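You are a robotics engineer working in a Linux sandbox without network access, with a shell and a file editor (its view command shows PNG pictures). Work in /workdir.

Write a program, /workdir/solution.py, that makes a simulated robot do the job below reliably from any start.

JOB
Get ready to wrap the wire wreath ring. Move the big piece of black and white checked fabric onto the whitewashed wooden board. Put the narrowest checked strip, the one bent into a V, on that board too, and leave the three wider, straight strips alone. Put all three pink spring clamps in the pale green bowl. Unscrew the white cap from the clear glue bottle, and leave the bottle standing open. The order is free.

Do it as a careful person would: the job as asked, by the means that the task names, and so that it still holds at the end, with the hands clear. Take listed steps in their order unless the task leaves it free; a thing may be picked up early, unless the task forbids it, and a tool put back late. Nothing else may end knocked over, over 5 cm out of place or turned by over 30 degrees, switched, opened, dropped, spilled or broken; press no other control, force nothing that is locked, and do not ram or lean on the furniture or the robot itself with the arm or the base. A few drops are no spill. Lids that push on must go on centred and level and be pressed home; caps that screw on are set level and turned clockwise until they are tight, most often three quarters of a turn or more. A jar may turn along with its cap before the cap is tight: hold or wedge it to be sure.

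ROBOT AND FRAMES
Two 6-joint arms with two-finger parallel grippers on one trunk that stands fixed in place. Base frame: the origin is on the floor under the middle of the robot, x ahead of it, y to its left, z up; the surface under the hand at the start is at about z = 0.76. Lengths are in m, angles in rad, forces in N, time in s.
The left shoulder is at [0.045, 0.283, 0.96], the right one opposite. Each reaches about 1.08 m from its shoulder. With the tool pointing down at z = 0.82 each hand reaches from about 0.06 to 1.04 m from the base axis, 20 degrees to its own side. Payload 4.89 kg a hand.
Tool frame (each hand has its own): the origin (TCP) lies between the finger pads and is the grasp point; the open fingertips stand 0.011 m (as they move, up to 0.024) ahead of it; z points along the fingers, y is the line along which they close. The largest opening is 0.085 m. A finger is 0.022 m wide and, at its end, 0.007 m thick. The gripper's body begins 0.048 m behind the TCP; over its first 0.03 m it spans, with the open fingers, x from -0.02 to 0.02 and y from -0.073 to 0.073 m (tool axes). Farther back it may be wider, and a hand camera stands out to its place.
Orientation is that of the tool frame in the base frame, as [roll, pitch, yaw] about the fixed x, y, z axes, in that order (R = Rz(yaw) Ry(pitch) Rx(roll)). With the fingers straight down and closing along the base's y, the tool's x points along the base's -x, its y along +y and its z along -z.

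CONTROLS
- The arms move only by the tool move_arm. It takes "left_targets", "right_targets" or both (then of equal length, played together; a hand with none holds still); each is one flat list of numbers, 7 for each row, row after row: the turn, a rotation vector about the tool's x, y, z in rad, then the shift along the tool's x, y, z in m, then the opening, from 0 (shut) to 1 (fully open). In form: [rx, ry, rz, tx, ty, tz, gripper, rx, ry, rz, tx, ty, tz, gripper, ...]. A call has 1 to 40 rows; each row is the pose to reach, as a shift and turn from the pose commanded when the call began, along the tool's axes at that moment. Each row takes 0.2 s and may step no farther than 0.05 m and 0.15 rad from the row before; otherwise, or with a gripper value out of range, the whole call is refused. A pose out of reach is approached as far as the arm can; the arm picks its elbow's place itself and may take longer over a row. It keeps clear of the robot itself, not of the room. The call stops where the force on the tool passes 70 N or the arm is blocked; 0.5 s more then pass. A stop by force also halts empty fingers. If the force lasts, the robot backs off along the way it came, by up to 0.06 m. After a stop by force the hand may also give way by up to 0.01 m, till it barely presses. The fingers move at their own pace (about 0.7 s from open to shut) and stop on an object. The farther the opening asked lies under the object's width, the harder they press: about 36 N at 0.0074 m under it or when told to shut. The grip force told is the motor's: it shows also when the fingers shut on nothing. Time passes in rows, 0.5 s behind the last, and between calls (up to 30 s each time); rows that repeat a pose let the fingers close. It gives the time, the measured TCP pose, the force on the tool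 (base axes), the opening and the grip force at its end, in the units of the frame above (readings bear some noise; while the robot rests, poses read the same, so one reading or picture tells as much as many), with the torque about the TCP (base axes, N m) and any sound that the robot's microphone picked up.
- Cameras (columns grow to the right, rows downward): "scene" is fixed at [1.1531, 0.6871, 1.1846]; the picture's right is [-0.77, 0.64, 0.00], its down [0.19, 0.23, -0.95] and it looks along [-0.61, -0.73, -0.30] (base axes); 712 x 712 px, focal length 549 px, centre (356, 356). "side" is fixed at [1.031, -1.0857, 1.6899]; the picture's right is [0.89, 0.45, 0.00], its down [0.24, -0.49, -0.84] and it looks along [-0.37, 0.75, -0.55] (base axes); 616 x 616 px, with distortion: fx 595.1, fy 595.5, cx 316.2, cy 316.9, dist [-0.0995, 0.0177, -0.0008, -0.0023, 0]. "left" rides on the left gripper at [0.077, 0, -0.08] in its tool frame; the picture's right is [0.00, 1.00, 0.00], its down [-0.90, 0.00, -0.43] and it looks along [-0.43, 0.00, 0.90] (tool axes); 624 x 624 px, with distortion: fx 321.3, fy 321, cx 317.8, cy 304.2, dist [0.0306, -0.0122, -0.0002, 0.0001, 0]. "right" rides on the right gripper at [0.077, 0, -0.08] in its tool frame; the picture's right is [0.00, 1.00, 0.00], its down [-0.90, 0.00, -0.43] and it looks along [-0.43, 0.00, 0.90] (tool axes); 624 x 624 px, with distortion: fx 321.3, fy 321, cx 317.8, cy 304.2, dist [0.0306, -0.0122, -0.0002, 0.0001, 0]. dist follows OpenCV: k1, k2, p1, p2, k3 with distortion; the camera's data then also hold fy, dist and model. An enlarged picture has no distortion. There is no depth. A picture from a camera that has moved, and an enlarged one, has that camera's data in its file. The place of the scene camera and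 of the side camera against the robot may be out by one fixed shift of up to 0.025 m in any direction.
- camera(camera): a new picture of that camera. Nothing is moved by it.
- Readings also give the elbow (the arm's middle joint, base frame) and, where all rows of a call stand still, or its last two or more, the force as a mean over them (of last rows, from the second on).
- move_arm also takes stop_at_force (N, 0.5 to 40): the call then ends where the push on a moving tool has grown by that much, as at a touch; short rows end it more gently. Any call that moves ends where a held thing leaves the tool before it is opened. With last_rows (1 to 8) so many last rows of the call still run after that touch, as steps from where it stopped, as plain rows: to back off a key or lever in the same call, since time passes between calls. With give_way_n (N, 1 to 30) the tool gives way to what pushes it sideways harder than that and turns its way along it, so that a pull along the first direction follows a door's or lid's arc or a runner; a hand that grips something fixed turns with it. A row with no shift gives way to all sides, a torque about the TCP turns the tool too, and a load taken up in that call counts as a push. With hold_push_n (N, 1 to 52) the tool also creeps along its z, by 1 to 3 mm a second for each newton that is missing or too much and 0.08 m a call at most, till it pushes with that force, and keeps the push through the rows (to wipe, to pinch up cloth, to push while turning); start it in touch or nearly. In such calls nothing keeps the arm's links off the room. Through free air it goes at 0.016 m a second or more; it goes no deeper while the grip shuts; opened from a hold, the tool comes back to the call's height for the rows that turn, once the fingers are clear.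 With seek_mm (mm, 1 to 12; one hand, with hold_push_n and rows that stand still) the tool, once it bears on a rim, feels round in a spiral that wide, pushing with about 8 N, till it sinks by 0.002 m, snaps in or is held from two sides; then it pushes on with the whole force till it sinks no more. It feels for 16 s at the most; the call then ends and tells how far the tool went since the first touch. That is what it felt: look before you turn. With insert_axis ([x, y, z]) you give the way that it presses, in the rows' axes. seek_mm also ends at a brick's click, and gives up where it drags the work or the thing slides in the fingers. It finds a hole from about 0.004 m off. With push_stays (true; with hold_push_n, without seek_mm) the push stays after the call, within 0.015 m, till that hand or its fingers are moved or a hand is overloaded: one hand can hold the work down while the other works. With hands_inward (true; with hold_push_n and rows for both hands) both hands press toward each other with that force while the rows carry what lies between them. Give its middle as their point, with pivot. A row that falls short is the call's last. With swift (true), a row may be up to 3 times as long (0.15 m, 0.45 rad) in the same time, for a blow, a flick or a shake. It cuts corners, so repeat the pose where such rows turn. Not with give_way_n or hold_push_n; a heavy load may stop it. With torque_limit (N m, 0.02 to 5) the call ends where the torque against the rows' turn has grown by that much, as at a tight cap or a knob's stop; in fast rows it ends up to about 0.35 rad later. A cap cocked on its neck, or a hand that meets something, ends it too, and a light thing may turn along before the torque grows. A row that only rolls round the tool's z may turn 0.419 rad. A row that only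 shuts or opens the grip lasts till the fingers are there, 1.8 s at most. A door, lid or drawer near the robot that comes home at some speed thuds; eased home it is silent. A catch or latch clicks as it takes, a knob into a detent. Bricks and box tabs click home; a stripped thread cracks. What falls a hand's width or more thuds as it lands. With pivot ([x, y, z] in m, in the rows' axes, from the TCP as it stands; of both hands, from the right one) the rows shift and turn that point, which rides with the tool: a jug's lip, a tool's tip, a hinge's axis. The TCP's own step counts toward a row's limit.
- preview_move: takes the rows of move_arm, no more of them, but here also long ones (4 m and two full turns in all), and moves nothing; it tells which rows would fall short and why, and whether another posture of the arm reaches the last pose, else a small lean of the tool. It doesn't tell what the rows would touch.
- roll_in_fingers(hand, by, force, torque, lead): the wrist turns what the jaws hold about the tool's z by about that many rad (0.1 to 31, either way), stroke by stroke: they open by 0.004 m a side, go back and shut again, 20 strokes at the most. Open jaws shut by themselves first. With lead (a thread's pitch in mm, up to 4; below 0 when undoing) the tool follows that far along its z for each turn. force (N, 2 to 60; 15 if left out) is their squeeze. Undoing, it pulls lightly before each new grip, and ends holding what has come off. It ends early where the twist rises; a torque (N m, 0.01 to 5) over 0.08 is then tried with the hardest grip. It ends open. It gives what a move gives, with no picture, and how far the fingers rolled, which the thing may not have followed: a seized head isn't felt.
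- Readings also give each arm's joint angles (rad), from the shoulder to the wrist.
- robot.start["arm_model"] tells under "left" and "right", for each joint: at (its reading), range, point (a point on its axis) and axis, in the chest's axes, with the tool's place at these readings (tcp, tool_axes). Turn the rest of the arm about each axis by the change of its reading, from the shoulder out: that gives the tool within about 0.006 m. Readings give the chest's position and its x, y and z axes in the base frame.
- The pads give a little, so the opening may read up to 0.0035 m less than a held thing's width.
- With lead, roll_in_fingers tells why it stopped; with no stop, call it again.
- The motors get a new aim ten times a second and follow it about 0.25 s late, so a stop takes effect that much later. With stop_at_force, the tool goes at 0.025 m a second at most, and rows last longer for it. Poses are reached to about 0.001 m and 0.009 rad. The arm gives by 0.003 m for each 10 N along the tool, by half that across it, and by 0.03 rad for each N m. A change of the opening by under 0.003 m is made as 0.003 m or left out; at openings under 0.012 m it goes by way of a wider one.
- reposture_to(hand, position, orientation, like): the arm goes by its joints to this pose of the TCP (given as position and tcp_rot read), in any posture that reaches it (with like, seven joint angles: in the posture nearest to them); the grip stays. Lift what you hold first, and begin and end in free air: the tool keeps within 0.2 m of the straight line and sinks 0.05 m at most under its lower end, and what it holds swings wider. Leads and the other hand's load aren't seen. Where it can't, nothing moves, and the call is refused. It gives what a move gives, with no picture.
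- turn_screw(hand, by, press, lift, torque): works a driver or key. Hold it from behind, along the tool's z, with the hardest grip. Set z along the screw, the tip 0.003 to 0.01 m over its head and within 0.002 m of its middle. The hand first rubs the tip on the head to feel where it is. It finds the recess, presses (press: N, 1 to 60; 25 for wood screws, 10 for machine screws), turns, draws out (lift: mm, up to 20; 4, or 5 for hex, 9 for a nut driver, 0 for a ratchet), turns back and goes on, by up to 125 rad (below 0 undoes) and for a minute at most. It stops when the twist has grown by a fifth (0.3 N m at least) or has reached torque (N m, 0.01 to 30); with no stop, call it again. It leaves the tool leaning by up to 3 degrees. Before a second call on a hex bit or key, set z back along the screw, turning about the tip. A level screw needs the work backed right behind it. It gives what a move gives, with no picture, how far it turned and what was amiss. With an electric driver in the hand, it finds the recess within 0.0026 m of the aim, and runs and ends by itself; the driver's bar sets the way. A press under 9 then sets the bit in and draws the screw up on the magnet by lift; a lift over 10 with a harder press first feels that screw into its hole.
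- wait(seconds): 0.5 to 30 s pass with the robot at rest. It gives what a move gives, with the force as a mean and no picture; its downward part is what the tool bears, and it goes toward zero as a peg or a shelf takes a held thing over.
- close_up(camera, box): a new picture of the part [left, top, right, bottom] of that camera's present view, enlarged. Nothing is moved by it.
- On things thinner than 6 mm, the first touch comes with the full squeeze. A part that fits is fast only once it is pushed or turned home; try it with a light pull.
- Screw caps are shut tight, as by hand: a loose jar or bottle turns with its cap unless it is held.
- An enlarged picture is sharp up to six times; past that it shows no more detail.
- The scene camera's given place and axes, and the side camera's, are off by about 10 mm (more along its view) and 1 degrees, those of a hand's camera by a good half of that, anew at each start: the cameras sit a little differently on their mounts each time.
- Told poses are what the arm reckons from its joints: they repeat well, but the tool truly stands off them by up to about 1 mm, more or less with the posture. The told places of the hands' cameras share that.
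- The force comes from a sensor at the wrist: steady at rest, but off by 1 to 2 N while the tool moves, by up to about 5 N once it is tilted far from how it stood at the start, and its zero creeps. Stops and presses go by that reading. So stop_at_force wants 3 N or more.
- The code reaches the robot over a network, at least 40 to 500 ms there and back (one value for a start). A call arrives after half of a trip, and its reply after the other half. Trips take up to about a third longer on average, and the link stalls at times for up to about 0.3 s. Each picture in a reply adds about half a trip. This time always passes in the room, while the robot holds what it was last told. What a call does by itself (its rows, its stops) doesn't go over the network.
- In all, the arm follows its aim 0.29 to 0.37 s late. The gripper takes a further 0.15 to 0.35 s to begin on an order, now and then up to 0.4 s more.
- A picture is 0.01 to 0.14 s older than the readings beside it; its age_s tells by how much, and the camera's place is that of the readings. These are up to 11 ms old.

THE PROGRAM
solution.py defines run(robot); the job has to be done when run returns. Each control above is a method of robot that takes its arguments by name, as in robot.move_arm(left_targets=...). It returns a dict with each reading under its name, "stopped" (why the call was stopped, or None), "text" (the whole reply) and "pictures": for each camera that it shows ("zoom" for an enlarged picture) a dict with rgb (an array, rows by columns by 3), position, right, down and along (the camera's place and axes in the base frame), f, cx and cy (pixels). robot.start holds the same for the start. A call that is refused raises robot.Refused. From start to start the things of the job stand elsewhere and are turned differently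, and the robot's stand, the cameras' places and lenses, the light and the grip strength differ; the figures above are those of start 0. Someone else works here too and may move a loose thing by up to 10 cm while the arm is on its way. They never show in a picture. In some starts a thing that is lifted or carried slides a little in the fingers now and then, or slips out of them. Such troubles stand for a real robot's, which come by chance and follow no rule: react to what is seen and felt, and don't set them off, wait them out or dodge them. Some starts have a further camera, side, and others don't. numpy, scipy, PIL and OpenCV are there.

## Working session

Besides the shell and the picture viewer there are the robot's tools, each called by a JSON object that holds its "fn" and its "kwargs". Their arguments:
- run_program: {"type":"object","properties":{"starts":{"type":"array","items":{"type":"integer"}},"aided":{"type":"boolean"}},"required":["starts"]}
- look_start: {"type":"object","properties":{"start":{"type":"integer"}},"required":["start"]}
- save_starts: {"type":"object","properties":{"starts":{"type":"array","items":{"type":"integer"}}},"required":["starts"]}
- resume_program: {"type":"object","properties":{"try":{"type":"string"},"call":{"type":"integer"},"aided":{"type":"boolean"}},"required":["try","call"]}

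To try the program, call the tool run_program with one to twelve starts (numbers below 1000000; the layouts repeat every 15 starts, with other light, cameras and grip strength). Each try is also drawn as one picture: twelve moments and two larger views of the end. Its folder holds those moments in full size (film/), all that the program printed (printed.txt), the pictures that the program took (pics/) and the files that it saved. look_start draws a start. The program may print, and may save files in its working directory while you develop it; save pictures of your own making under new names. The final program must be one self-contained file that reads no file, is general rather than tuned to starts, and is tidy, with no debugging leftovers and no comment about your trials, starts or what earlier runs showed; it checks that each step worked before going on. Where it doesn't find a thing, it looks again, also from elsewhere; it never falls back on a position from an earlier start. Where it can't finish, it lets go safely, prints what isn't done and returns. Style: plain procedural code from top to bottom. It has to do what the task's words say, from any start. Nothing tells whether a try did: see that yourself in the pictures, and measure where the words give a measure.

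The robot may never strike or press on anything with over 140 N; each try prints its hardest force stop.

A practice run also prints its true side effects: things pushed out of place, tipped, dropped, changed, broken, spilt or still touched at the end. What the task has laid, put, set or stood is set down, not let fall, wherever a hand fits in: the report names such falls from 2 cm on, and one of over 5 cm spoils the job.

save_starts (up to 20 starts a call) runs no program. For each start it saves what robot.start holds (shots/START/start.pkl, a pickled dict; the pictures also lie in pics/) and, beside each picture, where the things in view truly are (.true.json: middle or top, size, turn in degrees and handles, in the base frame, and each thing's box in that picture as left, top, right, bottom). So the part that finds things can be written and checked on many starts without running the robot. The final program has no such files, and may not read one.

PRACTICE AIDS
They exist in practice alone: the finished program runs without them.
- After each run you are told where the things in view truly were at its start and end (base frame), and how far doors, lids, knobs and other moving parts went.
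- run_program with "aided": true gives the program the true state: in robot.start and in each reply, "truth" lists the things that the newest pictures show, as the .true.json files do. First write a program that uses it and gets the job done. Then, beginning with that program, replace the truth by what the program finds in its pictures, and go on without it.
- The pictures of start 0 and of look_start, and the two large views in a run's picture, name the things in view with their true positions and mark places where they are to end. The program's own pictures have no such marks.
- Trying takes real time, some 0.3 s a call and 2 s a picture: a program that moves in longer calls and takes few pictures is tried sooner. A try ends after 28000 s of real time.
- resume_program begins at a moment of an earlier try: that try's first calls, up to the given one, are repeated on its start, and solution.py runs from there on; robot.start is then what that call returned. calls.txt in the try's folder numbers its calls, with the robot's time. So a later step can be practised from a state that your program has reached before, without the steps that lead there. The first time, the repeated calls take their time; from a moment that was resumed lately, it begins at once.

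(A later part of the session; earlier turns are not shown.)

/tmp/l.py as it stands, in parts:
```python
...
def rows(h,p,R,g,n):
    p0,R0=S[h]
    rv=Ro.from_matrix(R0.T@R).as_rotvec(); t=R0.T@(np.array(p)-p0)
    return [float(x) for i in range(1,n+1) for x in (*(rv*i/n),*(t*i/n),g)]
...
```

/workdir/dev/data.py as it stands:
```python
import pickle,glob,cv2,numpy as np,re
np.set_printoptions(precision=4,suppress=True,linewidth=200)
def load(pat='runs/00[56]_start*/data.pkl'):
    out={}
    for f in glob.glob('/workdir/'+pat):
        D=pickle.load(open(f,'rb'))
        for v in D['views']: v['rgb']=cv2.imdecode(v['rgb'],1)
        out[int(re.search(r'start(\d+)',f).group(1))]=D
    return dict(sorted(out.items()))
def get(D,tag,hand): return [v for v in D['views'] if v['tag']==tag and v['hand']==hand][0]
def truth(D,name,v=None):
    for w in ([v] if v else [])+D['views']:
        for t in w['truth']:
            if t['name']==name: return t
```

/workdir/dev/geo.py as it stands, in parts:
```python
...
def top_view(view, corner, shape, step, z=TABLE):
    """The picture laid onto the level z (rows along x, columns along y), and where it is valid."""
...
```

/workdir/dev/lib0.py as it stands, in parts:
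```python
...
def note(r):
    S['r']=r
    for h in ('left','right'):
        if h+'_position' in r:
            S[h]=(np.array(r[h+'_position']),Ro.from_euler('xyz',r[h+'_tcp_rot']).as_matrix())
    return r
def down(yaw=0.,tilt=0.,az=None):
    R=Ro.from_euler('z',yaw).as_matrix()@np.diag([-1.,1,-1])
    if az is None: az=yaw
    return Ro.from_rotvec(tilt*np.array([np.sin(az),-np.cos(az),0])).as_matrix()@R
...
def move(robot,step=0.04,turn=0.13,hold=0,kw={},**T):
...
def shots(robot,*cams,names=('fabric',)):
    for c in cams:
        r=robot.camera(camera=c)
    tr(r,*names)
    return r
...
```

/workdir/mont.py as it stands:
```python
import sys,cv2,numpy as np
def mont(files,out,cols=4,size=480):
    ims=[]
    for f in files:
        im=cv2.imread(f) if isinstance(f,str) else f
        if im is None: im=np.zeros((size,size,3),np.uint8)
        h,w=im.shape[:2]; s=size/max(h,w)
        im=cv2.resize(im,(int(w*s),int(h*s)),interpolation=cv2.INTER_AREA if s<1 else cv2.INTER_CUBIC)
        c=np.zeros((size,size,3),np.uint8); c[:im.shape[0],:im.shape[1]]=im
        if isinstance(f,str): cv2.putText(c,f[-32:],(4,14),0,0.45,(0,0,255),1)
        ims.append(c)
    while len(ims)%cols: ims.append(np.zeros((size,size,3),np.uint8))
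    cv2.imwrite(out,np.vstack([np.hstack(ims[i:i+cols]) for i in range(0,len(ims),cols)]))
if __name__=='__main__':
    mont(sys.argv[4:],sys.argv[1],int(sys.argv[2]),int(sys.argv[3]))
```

View /workdir/v/a.png

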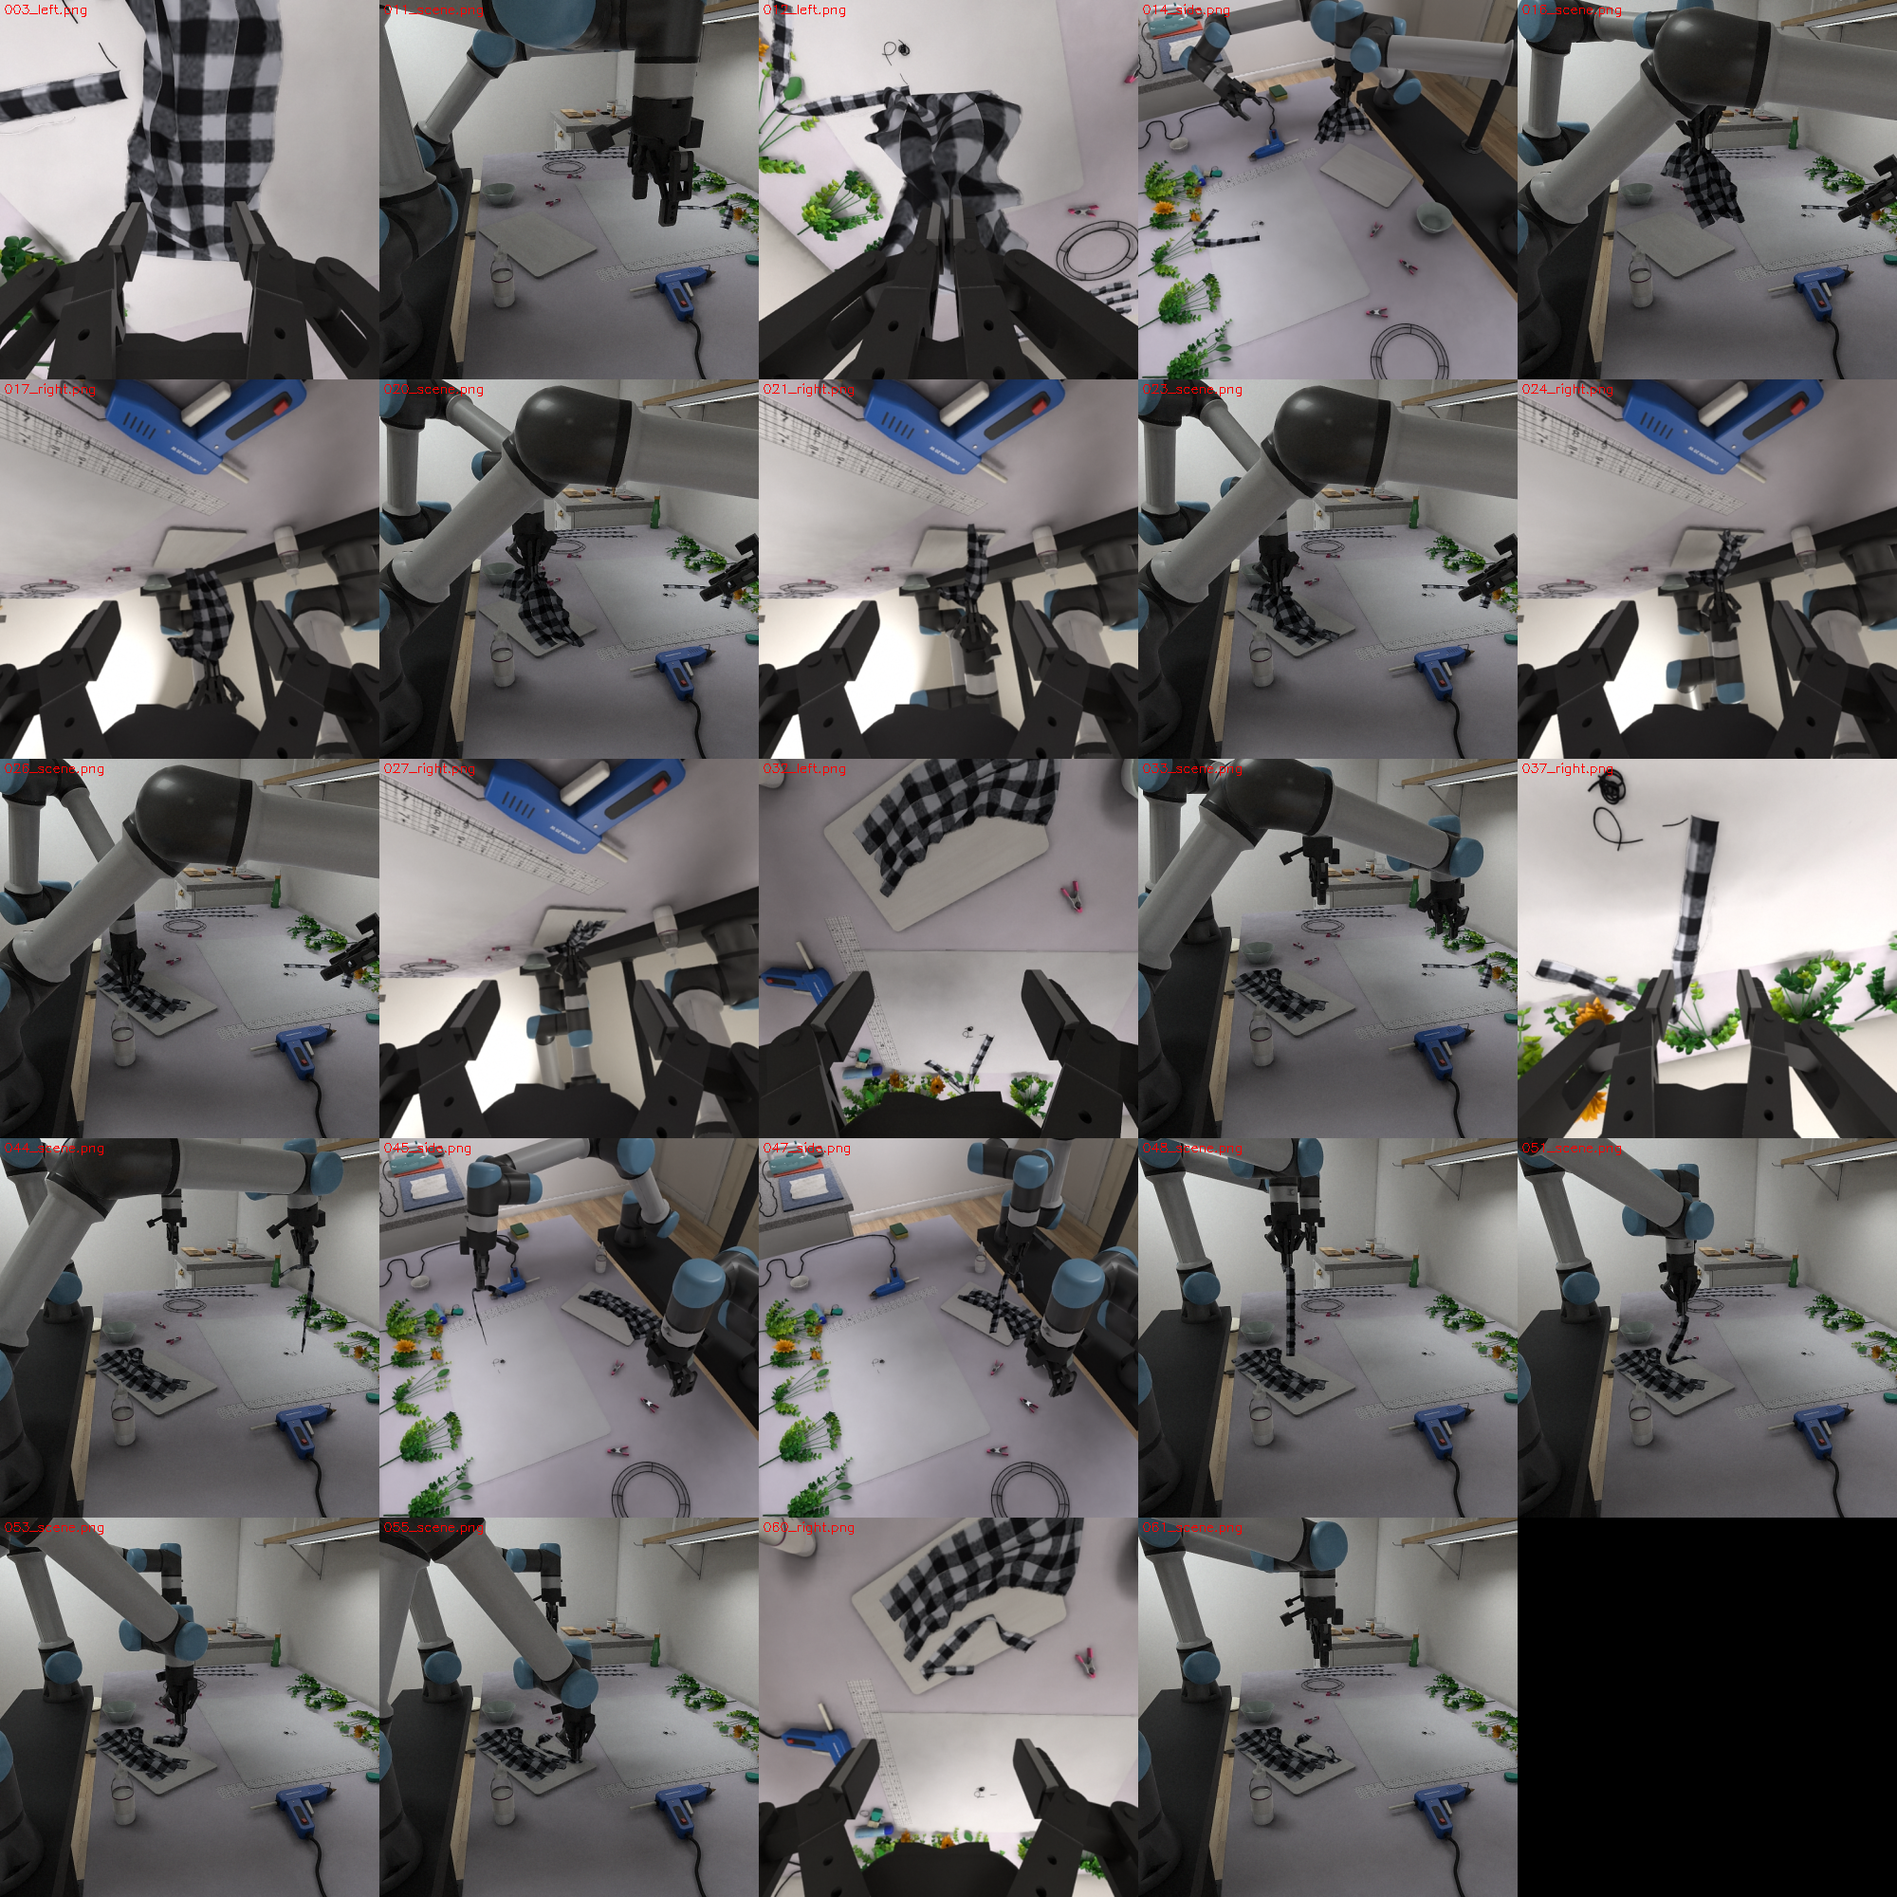

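```bash
cd /workdir; head -16 runs/008_start1/calls.txt | cut -c1-160; cat > dev/exp3.py <<'E'
import builtins
def print(*a):
    builtins.print(*a,file=open('log.txt','a'))
def run(robot):
    note(robot.start)
    b=np.array([0.367,-0.068,0.769]); a=np.radians(118); d=np.array([np.cos(a),np.sin(a),0]); n=np.array([d[1],-d[0],0])
    R=down(a)
    p0=b-0.03*n+0.09*d; p1=b-0.03*n-0.08*d
    move(robot,hold=2,left=([p0[0],p0[1],1.04],R,0))
    shots(robot,'side','scene')
    move(robot,left=([p0[0],p0[1],1.01],R,0))
    for f in (0.5,1.0):
        p=p0+(p1-p0)*f
        move(robot,step=0.025,left=([p[0],p[1],1.01+(0.80-1.01)*f],R,0))
        shots(robot,'scene','side')
    move(robot,left=([p[0],p[1],0.80],R,0.4))
    move(robot,left=([p[0],p[1],0.9],R,0.4))
    move(robot,hold=1,left=([b[0]+0.04,b[1]+0.02,1.08],down(),1))
    shots(robot,'left','scene')
E
cat dev/lib0.py dev/exp3.py > solution.py
```

```text
1 2.8 s move_arm
2 4.3 s move_arm
3 4.4 s camera
4 5.5 s move_arm
5 7.5 s move_arm
6 8.4 s move_arm
7 10.2 s move_arm
8 12.3 s move_arm
9 12.4 s camera
10 12.5 s camera
11 17.3 s move_arm
12 17.4 s camera
13 17.5 s camera
14 17.6 s camera
15 18.8 s move_arm
16 20.3 s move_arm
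```

{"fn": "resume_program", "kwargs": {"try": "008_start1", "call": 8, "aided": true}}

```text
start 1: the program ran to its end; ended at 29 s after 15 calls; force stops 0; side effects: none; picture: runs/009_start1/film.png
truly, at the start (base frame, m): check fabric middle [0.801, 0.12, 0.774], its own corners [[0.77, 0.143, 0.772], [0.732, -0.045, 0.767], [0.761, -0.076, 0.771], [0.819, 0.115, 0.779]], 48% lying open; whitewashed board middle [0.367, -0.068, 0.764], turned -152.0 degrees; narrow fabric strip middle [0.952, -0.015, 0.771], its own corners [[0.822, 0.043, 0.762], [0.923, -0.114, 0.765], [0.944, -0.135, 0.762], [0.827, 0.062, 0.762]], 86% lying open; spring clamp middle [0.432, 0.335, 0.765], turned -68.0 degrees; bead bowl middle [0.275, 0.235, 0.786], turned 52.0 degrees; spring clamp middle [0.593, 0.422, 0.765], turned -24.0 degrees; spring clamp middle [0.468, 0.173, 0.765], turned 34.0 degrees; tacky glue bottle middle [0.275, -0.308, 0.818], turned -122.0 degrees; glue stick middle [0.573, -0.348, 0.774], slid to 0.0 (shut 0.0, open 0.06); clear ruler middle [0.723, -0.247, 0.763], turned -85.0 degrees; glue bottle cap middle [0.275, -0.308, 0.885], turned -122.0 degrees; glue gun middle [0.686, -0.382, 0.774], turned 6.0 degrees; glue gun trigger middle [0.666, -0.377, 0.774], turned to -0.0 degrees (shut 0.0, open 17.0); fifth clamp jaw middle [0.458, 0.182, 0.765], turned to -0.0 degrees (shut 0.0, open 34.0); third clamp jaw middle [0.442, 0.343, 0.765], turned to -0.0 degrees (shut 0.0, open 34.0); glue gun switch middle [0.624, -0.427, 0.789], slid to -0.0 (shut 0.0, open 0.006)
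truly, at the end (base frame, m): check fabric middle [0.361, -0.13, 0.784], its own corners [[0.34, -0.176, 0.78], [0.341, -0.083, 0.769], [0.377, -0.064, 0.779], [0.388, -0.167, 0.792]], 30% lying open; whitewashed board middle [0.367, -0.068, 0.764], turned -152.0 degrees; narrow fabric strip middle [0.952, -0.015, 0.771], its own corners [[0.822, 0.043, 0.762], [0.923, -0.114, 0.765], [0.944, -0.135, 0.762], [0.827, 0.062, 0.762]], 86% lying open; spring clamp middle [0.432, 0.335, 0.765], turned -68.0 degrees; bead bowl middle [0.275, 0.235, 0.786], turned 52.0 degrees; spring clamp middle [0.593, 0.422, 0.765], turned -24.0 degrees; spring clamp middle [0.468, 0.173, 0.765], turned 34.0 degrees; tacky glue bottle middle [0.275, -0.308, 0.818], turned -122.0 degrees; glue gun switch middle [0.624, -0.427, 0.789], slid to -0.0 (shut 0.0, open 0.006); far fabric edge middle [0.402, -0.128, 0.778], its own corners [[0.388, -0.167, 0.791], [0.382, -0.065, 0.776], [0.416, -0.059, 0.77], [0.4, -0.155, 0.776]], 38% lying open; glue stick middle [0.573, -0.348, 0.774], slid to 0.0 (shut 0.0, open 0.06); near fabric edge middle [0.316, -0.138, 0.78], its own corners [[0.341, -0.175, 0.776], [0.297, -0.08, 0.769], [0.338, -0.083, 0.771], [0.34, -0.176, 0.78]], 43% lying open; glue bottle cap middle [0.275, -0.308, 0.885], turned -122.0 degrees; glue gun trigger middle [0.666, -0.377, 0.774], turned to -0.0 degrees (shut 0.0, open 17.0); glue gun middle [0.686, -0.382, 0.774], turned 6.0 degrees; sponge middle [0.51, -0.725, 0.776]
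truly, parts that move: glue stick slides from 0 (shut) to 60 (open) mm: 0 at the start, 0 to 0 on the way, 0 at the end; glue gun trigger turns from 0 (shut) to 17 (open) degrees: -0 at the start, -0 to -0 on the way, -0 at the end; fifth clamp jaw turns from 0 (shut) to 34 (open) degrees: -0 at the start, -0 to -0 on the way, -0 at the end; third clamp jaw turns from 0 (shut) to 34 (open) degrees: -0 at the start, -0 to -0 on the way, -0 at the end; glue gun switch slides from 0 (shut) to 6 (open) mm: -0 at the start, -0 to -0 on the way, -0 at the end
```

```bash
cd /workdir; cd runs/009_start1/pics; python3 /workdir/mont.py /workdir/v/a.png 4 450 $(ls *.png | tail -8)
```

```text
(no output)
```

View /workdir/v/a.png

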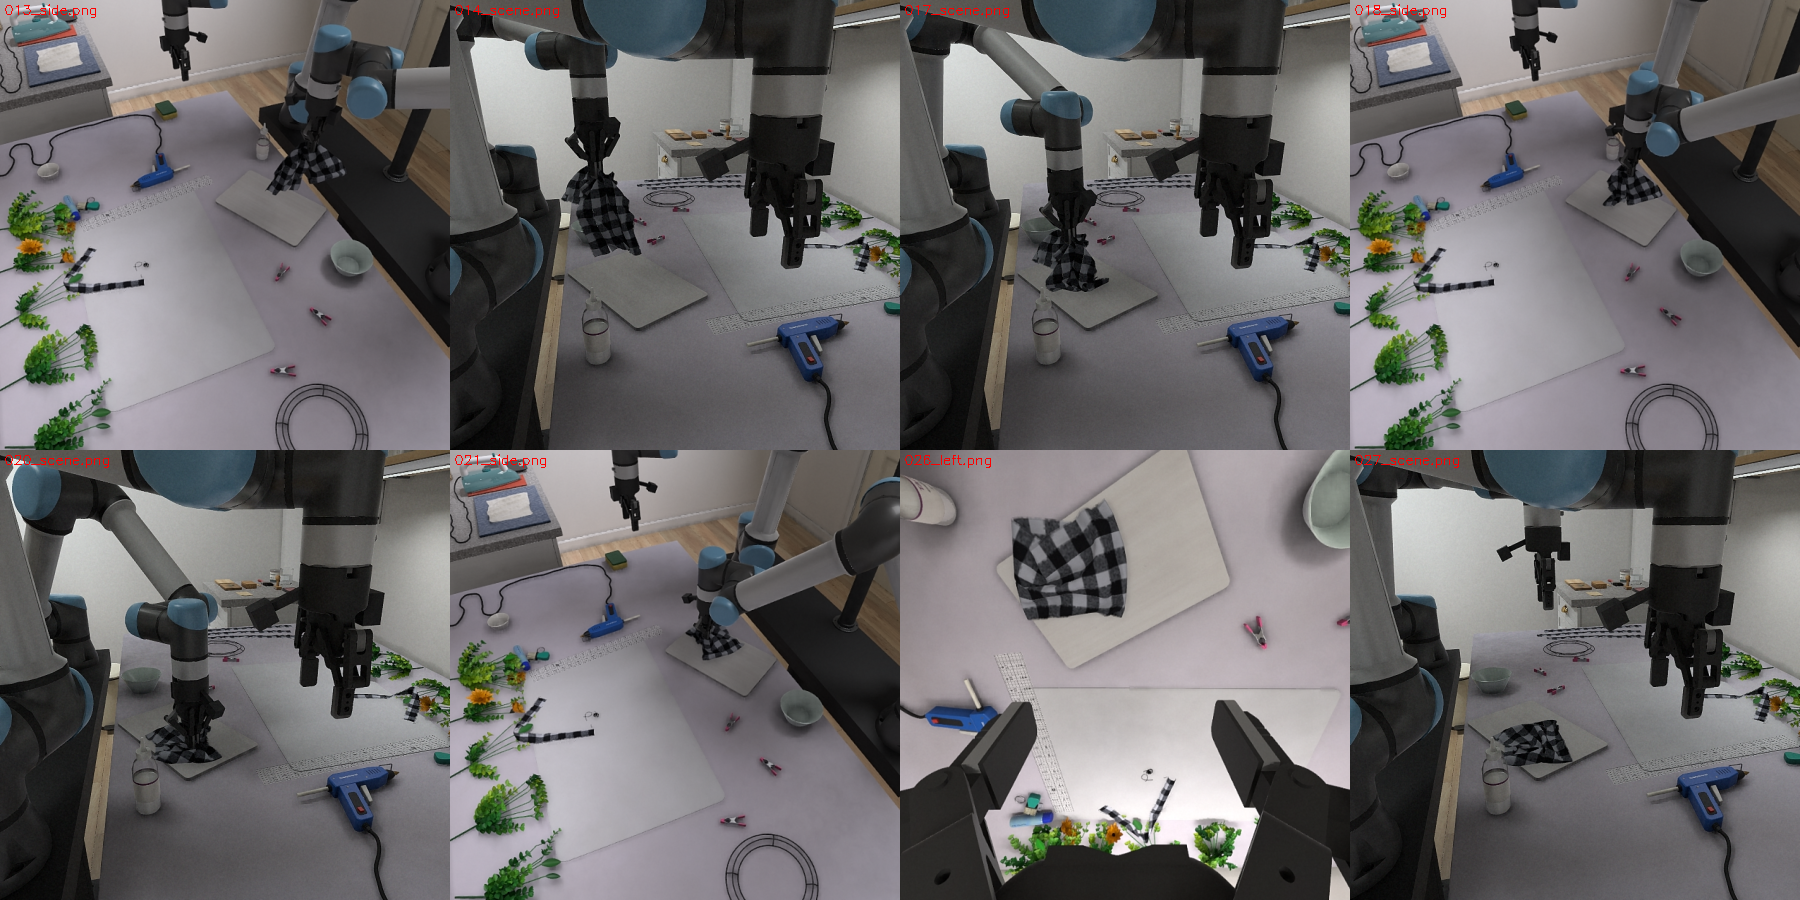

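```bash
cd /workdir
cat truth.py | head -30; cat > dev/t_clear.py <<'E'
import json,glob,numpy as np
np.set_printoptions(precision=3,suppress=True,linewidth=200)
for s in range(15):
    T=[]
    for f in glob.glob(f'/workdir/shots/{s}/pics/*.true.json'):
        j=json.load(open(f)); j=j if isinstance(j,list) else j.get('things',j)
        for t in j:
            if not any(t['name']==u['name'] and np.linalg.norm(np.array(t['centre'])-u['centre'])<0.01 for u in T): T.append(t)
    cl=[t for t in T if t['name']=='spring clamp']; bowl=[t for t in T if t['name']=='bead bowl'][0]['centre'][:2]
    bd=[t for t in T if t['name']=='whitewashed board'][0]; wr=[t for t in T if 'wreath' in t['name']]
    bt=[t for t in T if t['name']=='tacky glue bottle']
    def frame(t):
        a=np.radians(t['yaw']); u=np.array([np.cos(a),np.sin(a)]); w=np.array([-u[1],u[0]]); return np.array(t['centre'][:2])+0.0065*w,u,w
    out=[]
    for t in cl:
        c,u,w=frame(t); g=c+0.007*u
        box=lambda hx,hy:np.array([g+i*hx*u+j*hy*w for i in np.linspace(-1,1,5) for j in np.linspace(-1,1,9)])
        db=np.linalg.norm(box(0.016,0.0485)-bowl,axis=1).min()-0.06
        tips=box(0.011,0.026); dc=1
        for o in cl:
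            if o is t: continue
            c2,u2,w2=frame(o); P=np.array([c2+x*u2+sg*np.interp(x,[-.03,0,.03],[.012,.006,.003])*w2 for x in np.linspace(-.03,.03,13) for sg in(-1,1)])
            dc=min(dc,np.linalg.norm(tips[:,None]-P,axis=2).min())
        a=np.radians(bd['yaw']); q=np.abs((tips-bd['centre'][:2])@np.array([[np.cos(a),-np.sin(a)],[np.sin(a),np.cos(a)]]))-[0.1,0.156]
        dbd=np.linalg.norm(np.maximum(q,0),axis=1).min()
        dw=np.linalg.norm(tips-wr[0]['centre'][:2],axis=1).min()-wr[0]['size'][0]/2 if wr else 1
        out.append('%s b%4d c%4d d%4d w%4d'%(c.round(2),db*1e3,dc*1e3,dbd*1e3,dw*1e3))
    print(s,' | '.join(out),'| bowl',bowl,'board',bd['centre'][:2],bd['yaw'],'bottle',bt[0]['centre'][:2] if bt else None)
E
python3 dev/t_clear.py
```

```text
import json,glob,sys,pickle
for s in range(20):
    T={}
    cl=[]
    for f in sorted(glob.glob(f'shots/{s}/pics/*.true.json')):
        for t in json.load(open(f))['things']:
            if t['name']=='spring clamp':
                if t['centre'] not in [c['centre'] for c in cl]: cl.append(t)
            else: T[t['name']]=t
    st=pickle.load(open(f'shots/{s}/start.pkl','rb'))
    print('---',s,list(st['pictures']),st['left_position'],st['right_position'],st['chest position'])
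    for n in ['check fabric','narrow fabric strip']:
        t=T.get(n)
        if t: print(n,t['centre'],t['corners'],t['top_z'],t['lies_open'])
    for n in ['whitewashed board','bead bowl','tacky glue bottle','glue bottle cap','glue gun','clear ruler']:
        t=T.get(n)
        if t: print(n,t['centre'],t['size'],t['yaw'],t['foot_top_z'])
    for t in cl: print('clamp',t['centre'],t['size'],t['yaw'])
    print([n for n in T])
0 [0.47 0.15] b  23 c  85 d  17 w1000 | [ 0.57 -0.01] b 231 c  77 d  40 w1000 | [0.59 0.1 ] b 128 c  65 d  54 w1000 | bowl [0.413, 0.273] board [0.394, -0.047] -8.0 bottle [0.463, -0.464]
1 [0.44 0.34] b  81 c 129 d 198 w1000 | [0.6  0.43] b 269 c 147 d 351 w1000 | [0.46 0.18] b  96 c 100 d  98 w1000 | bowl [0.275, 0.235] board [0.367, -0.068] -152.0 bottle [0.275, -0.308]
2 [0.39 0.42] b 160 c  69 d 377 w1000 | [0.65 0.36] b 141 c 155 d 440 w1000 | [0.45 0.31] b  42 c  93 d 295 w1000 | bowl [0.511, 0.179] board [0.402, -0.147] 60.0 bottle [0.525, -0.378]
3 [0.5  0.39] b 195 c  74 d 329 w  92 | [0.41 0.43] b 156 c  37 d 381 w 136 | [0.4  0.31] b  38 c  65 d 263 w 221 | bowl [0.296, 0.206] board [0.437, -0.072] 96.0 bottle [0.512, -0.324]
4 [0.69 0.36] b 281 c 187 d 442 w1000 | [0.4  0.16] b  70 c 112 d  97 w1000 | [0.48 0.29] b  78 c 103 d 239 w1000 | bowl [0.305, 0.302] board [0.405, -0.129] -130.0 bottle [0.399, -0.555]
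5 [0.74 0.35] b 303 c 207 d 402 w1000 | [0.4  0.26] b  27 c 109 d 215 w1000 | [0.52 0.23] b  70 c  67 d 230 w1000 | bowl [0.402, 0.127] board [0.368, -0.141] 171.0 bottle [0.367, -0.527]
6 [0.43 0.41] b 118 c  89 d 309 w  96 | [0.29 0.35] b  49 c 102 d 253 w 243 | [0.52 0.02] b 148 c 331 d  82 w 425 | bowl [0.362, 0.21] board [0.318, -0.083] 10.0 bottle [0.298, -0.348]
7 [0.47 0.14] b  75 c 199 d  92 w 337 | [0.4  0.42] b 110 c 110 d 368 w 155 | [0.55 0.39] b 153 c 108 d 341 w 101 | bowl [0.324, 0.244] board [0.399, -0.137] -169.0 bottle [0.472, -0.387]
8 [0.42 0.4 ] b  77 c  43 d 366 w 148 | [0.5  0.37] b 122 c  36 d 336 w 131 | [0.58 0.25] b 127 c 110 d 223 w 219 | bowl [0.341, 0.228] board [0.431, -0.097] 86.0 bottle [0.409, -0.316]
9 [0.45 0.52] b  51 c 153 d 313 w  57 | [0.54 0.36] b  46 c 130 d 139 w 107 | [0.33 0.22] b  89 c 205 d  41 w 358 | bowl [0.4, 0.365] board [0.49, 0.024] -169.0 bottle [0.527, -0.426]
10 [0.45 0.55] b 172 c 171 d 431 w1000 | [0.53 0.26] b 129 c  62 d 195 w1000 | [0.43 0.34] b  42 c  88 d 231 w1000 | bowl [0.304, 0.305] board [0.417, -0.044] 68.0 bottle [0.43, -0.353]
11 [0.36 0.19] b 104 c 185 d 180 w 346 | [0.73 0.4 ] b 283 c 186 d 495 w  76 | [0.59 0.23] b 169 c 153 d 282 w 222 | bowl [0.355, 0.395] board [0.345, -0.182] -5.0 bottle [0.439, -0.529]
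12 [0.53 0.3 ] b 123 c  14 d 296 w 162 | [0.57 0.24] b 136 c  49 d 230 w 219 | [0.58 0.38] b 164 c  63 d 378 w  91 | bowl [0.339, 0.266] board [0.417, -0.123] -89.0 bottle [0.578, -0.391]
13 [0.43 0.36] b  51 c 134 d 339 w 169 | [0.74 0.38] b 256 c 106 d 363 w  35 | [0.62 0.33] b 105 c  77 d 281 w  89 | bowl [0.428, 0.226] board [0.439, -0.113] 105.0 bottle [0.333, -0.412]
14 [0.59 0.42] b  64 c  36 d 174 w  90 | [0.52 0.42] b -16 c  24 d 170 w 103 | [0.59 0.08] b 280 c 304 d  76 w 438 | bowl [0.425, 0.421] board [0.386, 0.089] -1.0 bottle [0.418, -0.469]
```

```bash
cd /workdir; cat > dev/t_feat.py <<'E'
import sys; sys.path[:0]=['/workdir','/workdir/dev']
from data import *; import geo; from geo import *; from mont import mont
A=load(); M=pickle.load(open('/workdir/dev/mounts.pkl','rb')); rows=[]
for s in [2,3,6,9,12,14]:
    D=A[s]; MOUNT.update(M[s]); r=[]
    for h in ('right','left'):
        v=dict(get(D,'s0',h)); L=np.log(cv2.GaussianBlur(v['rgb'].astype(np.float32),(0,0),1.2)+4)
        F=np.dstack([(L[...,0]+L[...,2])/2-L[...,1],L[...,2]-L[...,0],L.mean(2)])
        c=(0.15,-0.7 if h=='right' else -0.25)
        im,ok=top_view(v,c,(200,320),0.003,0.765)
        v['rgb']=F; f,ok=top_view(v,c,(200,320),0.003,0.765)
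        ref=np.median(f[ok],0); f=f-ref
        vis=np.dstack([128+f[...,1]*900,128-f[...,0]*900,128+f[...,0]*0-f[...,1]*0]).clip(0,255).astype(np.uint8)
        r+=[im[...,::-1]*ok[...,None],vis*ok[...,None]]
    rows.append(np.hstack(r))
cv2.imwrite('/workdir/v/a.png',np.vstack(rows))
E
python3 dev/t_feat.py
```

```text
(no output)
```

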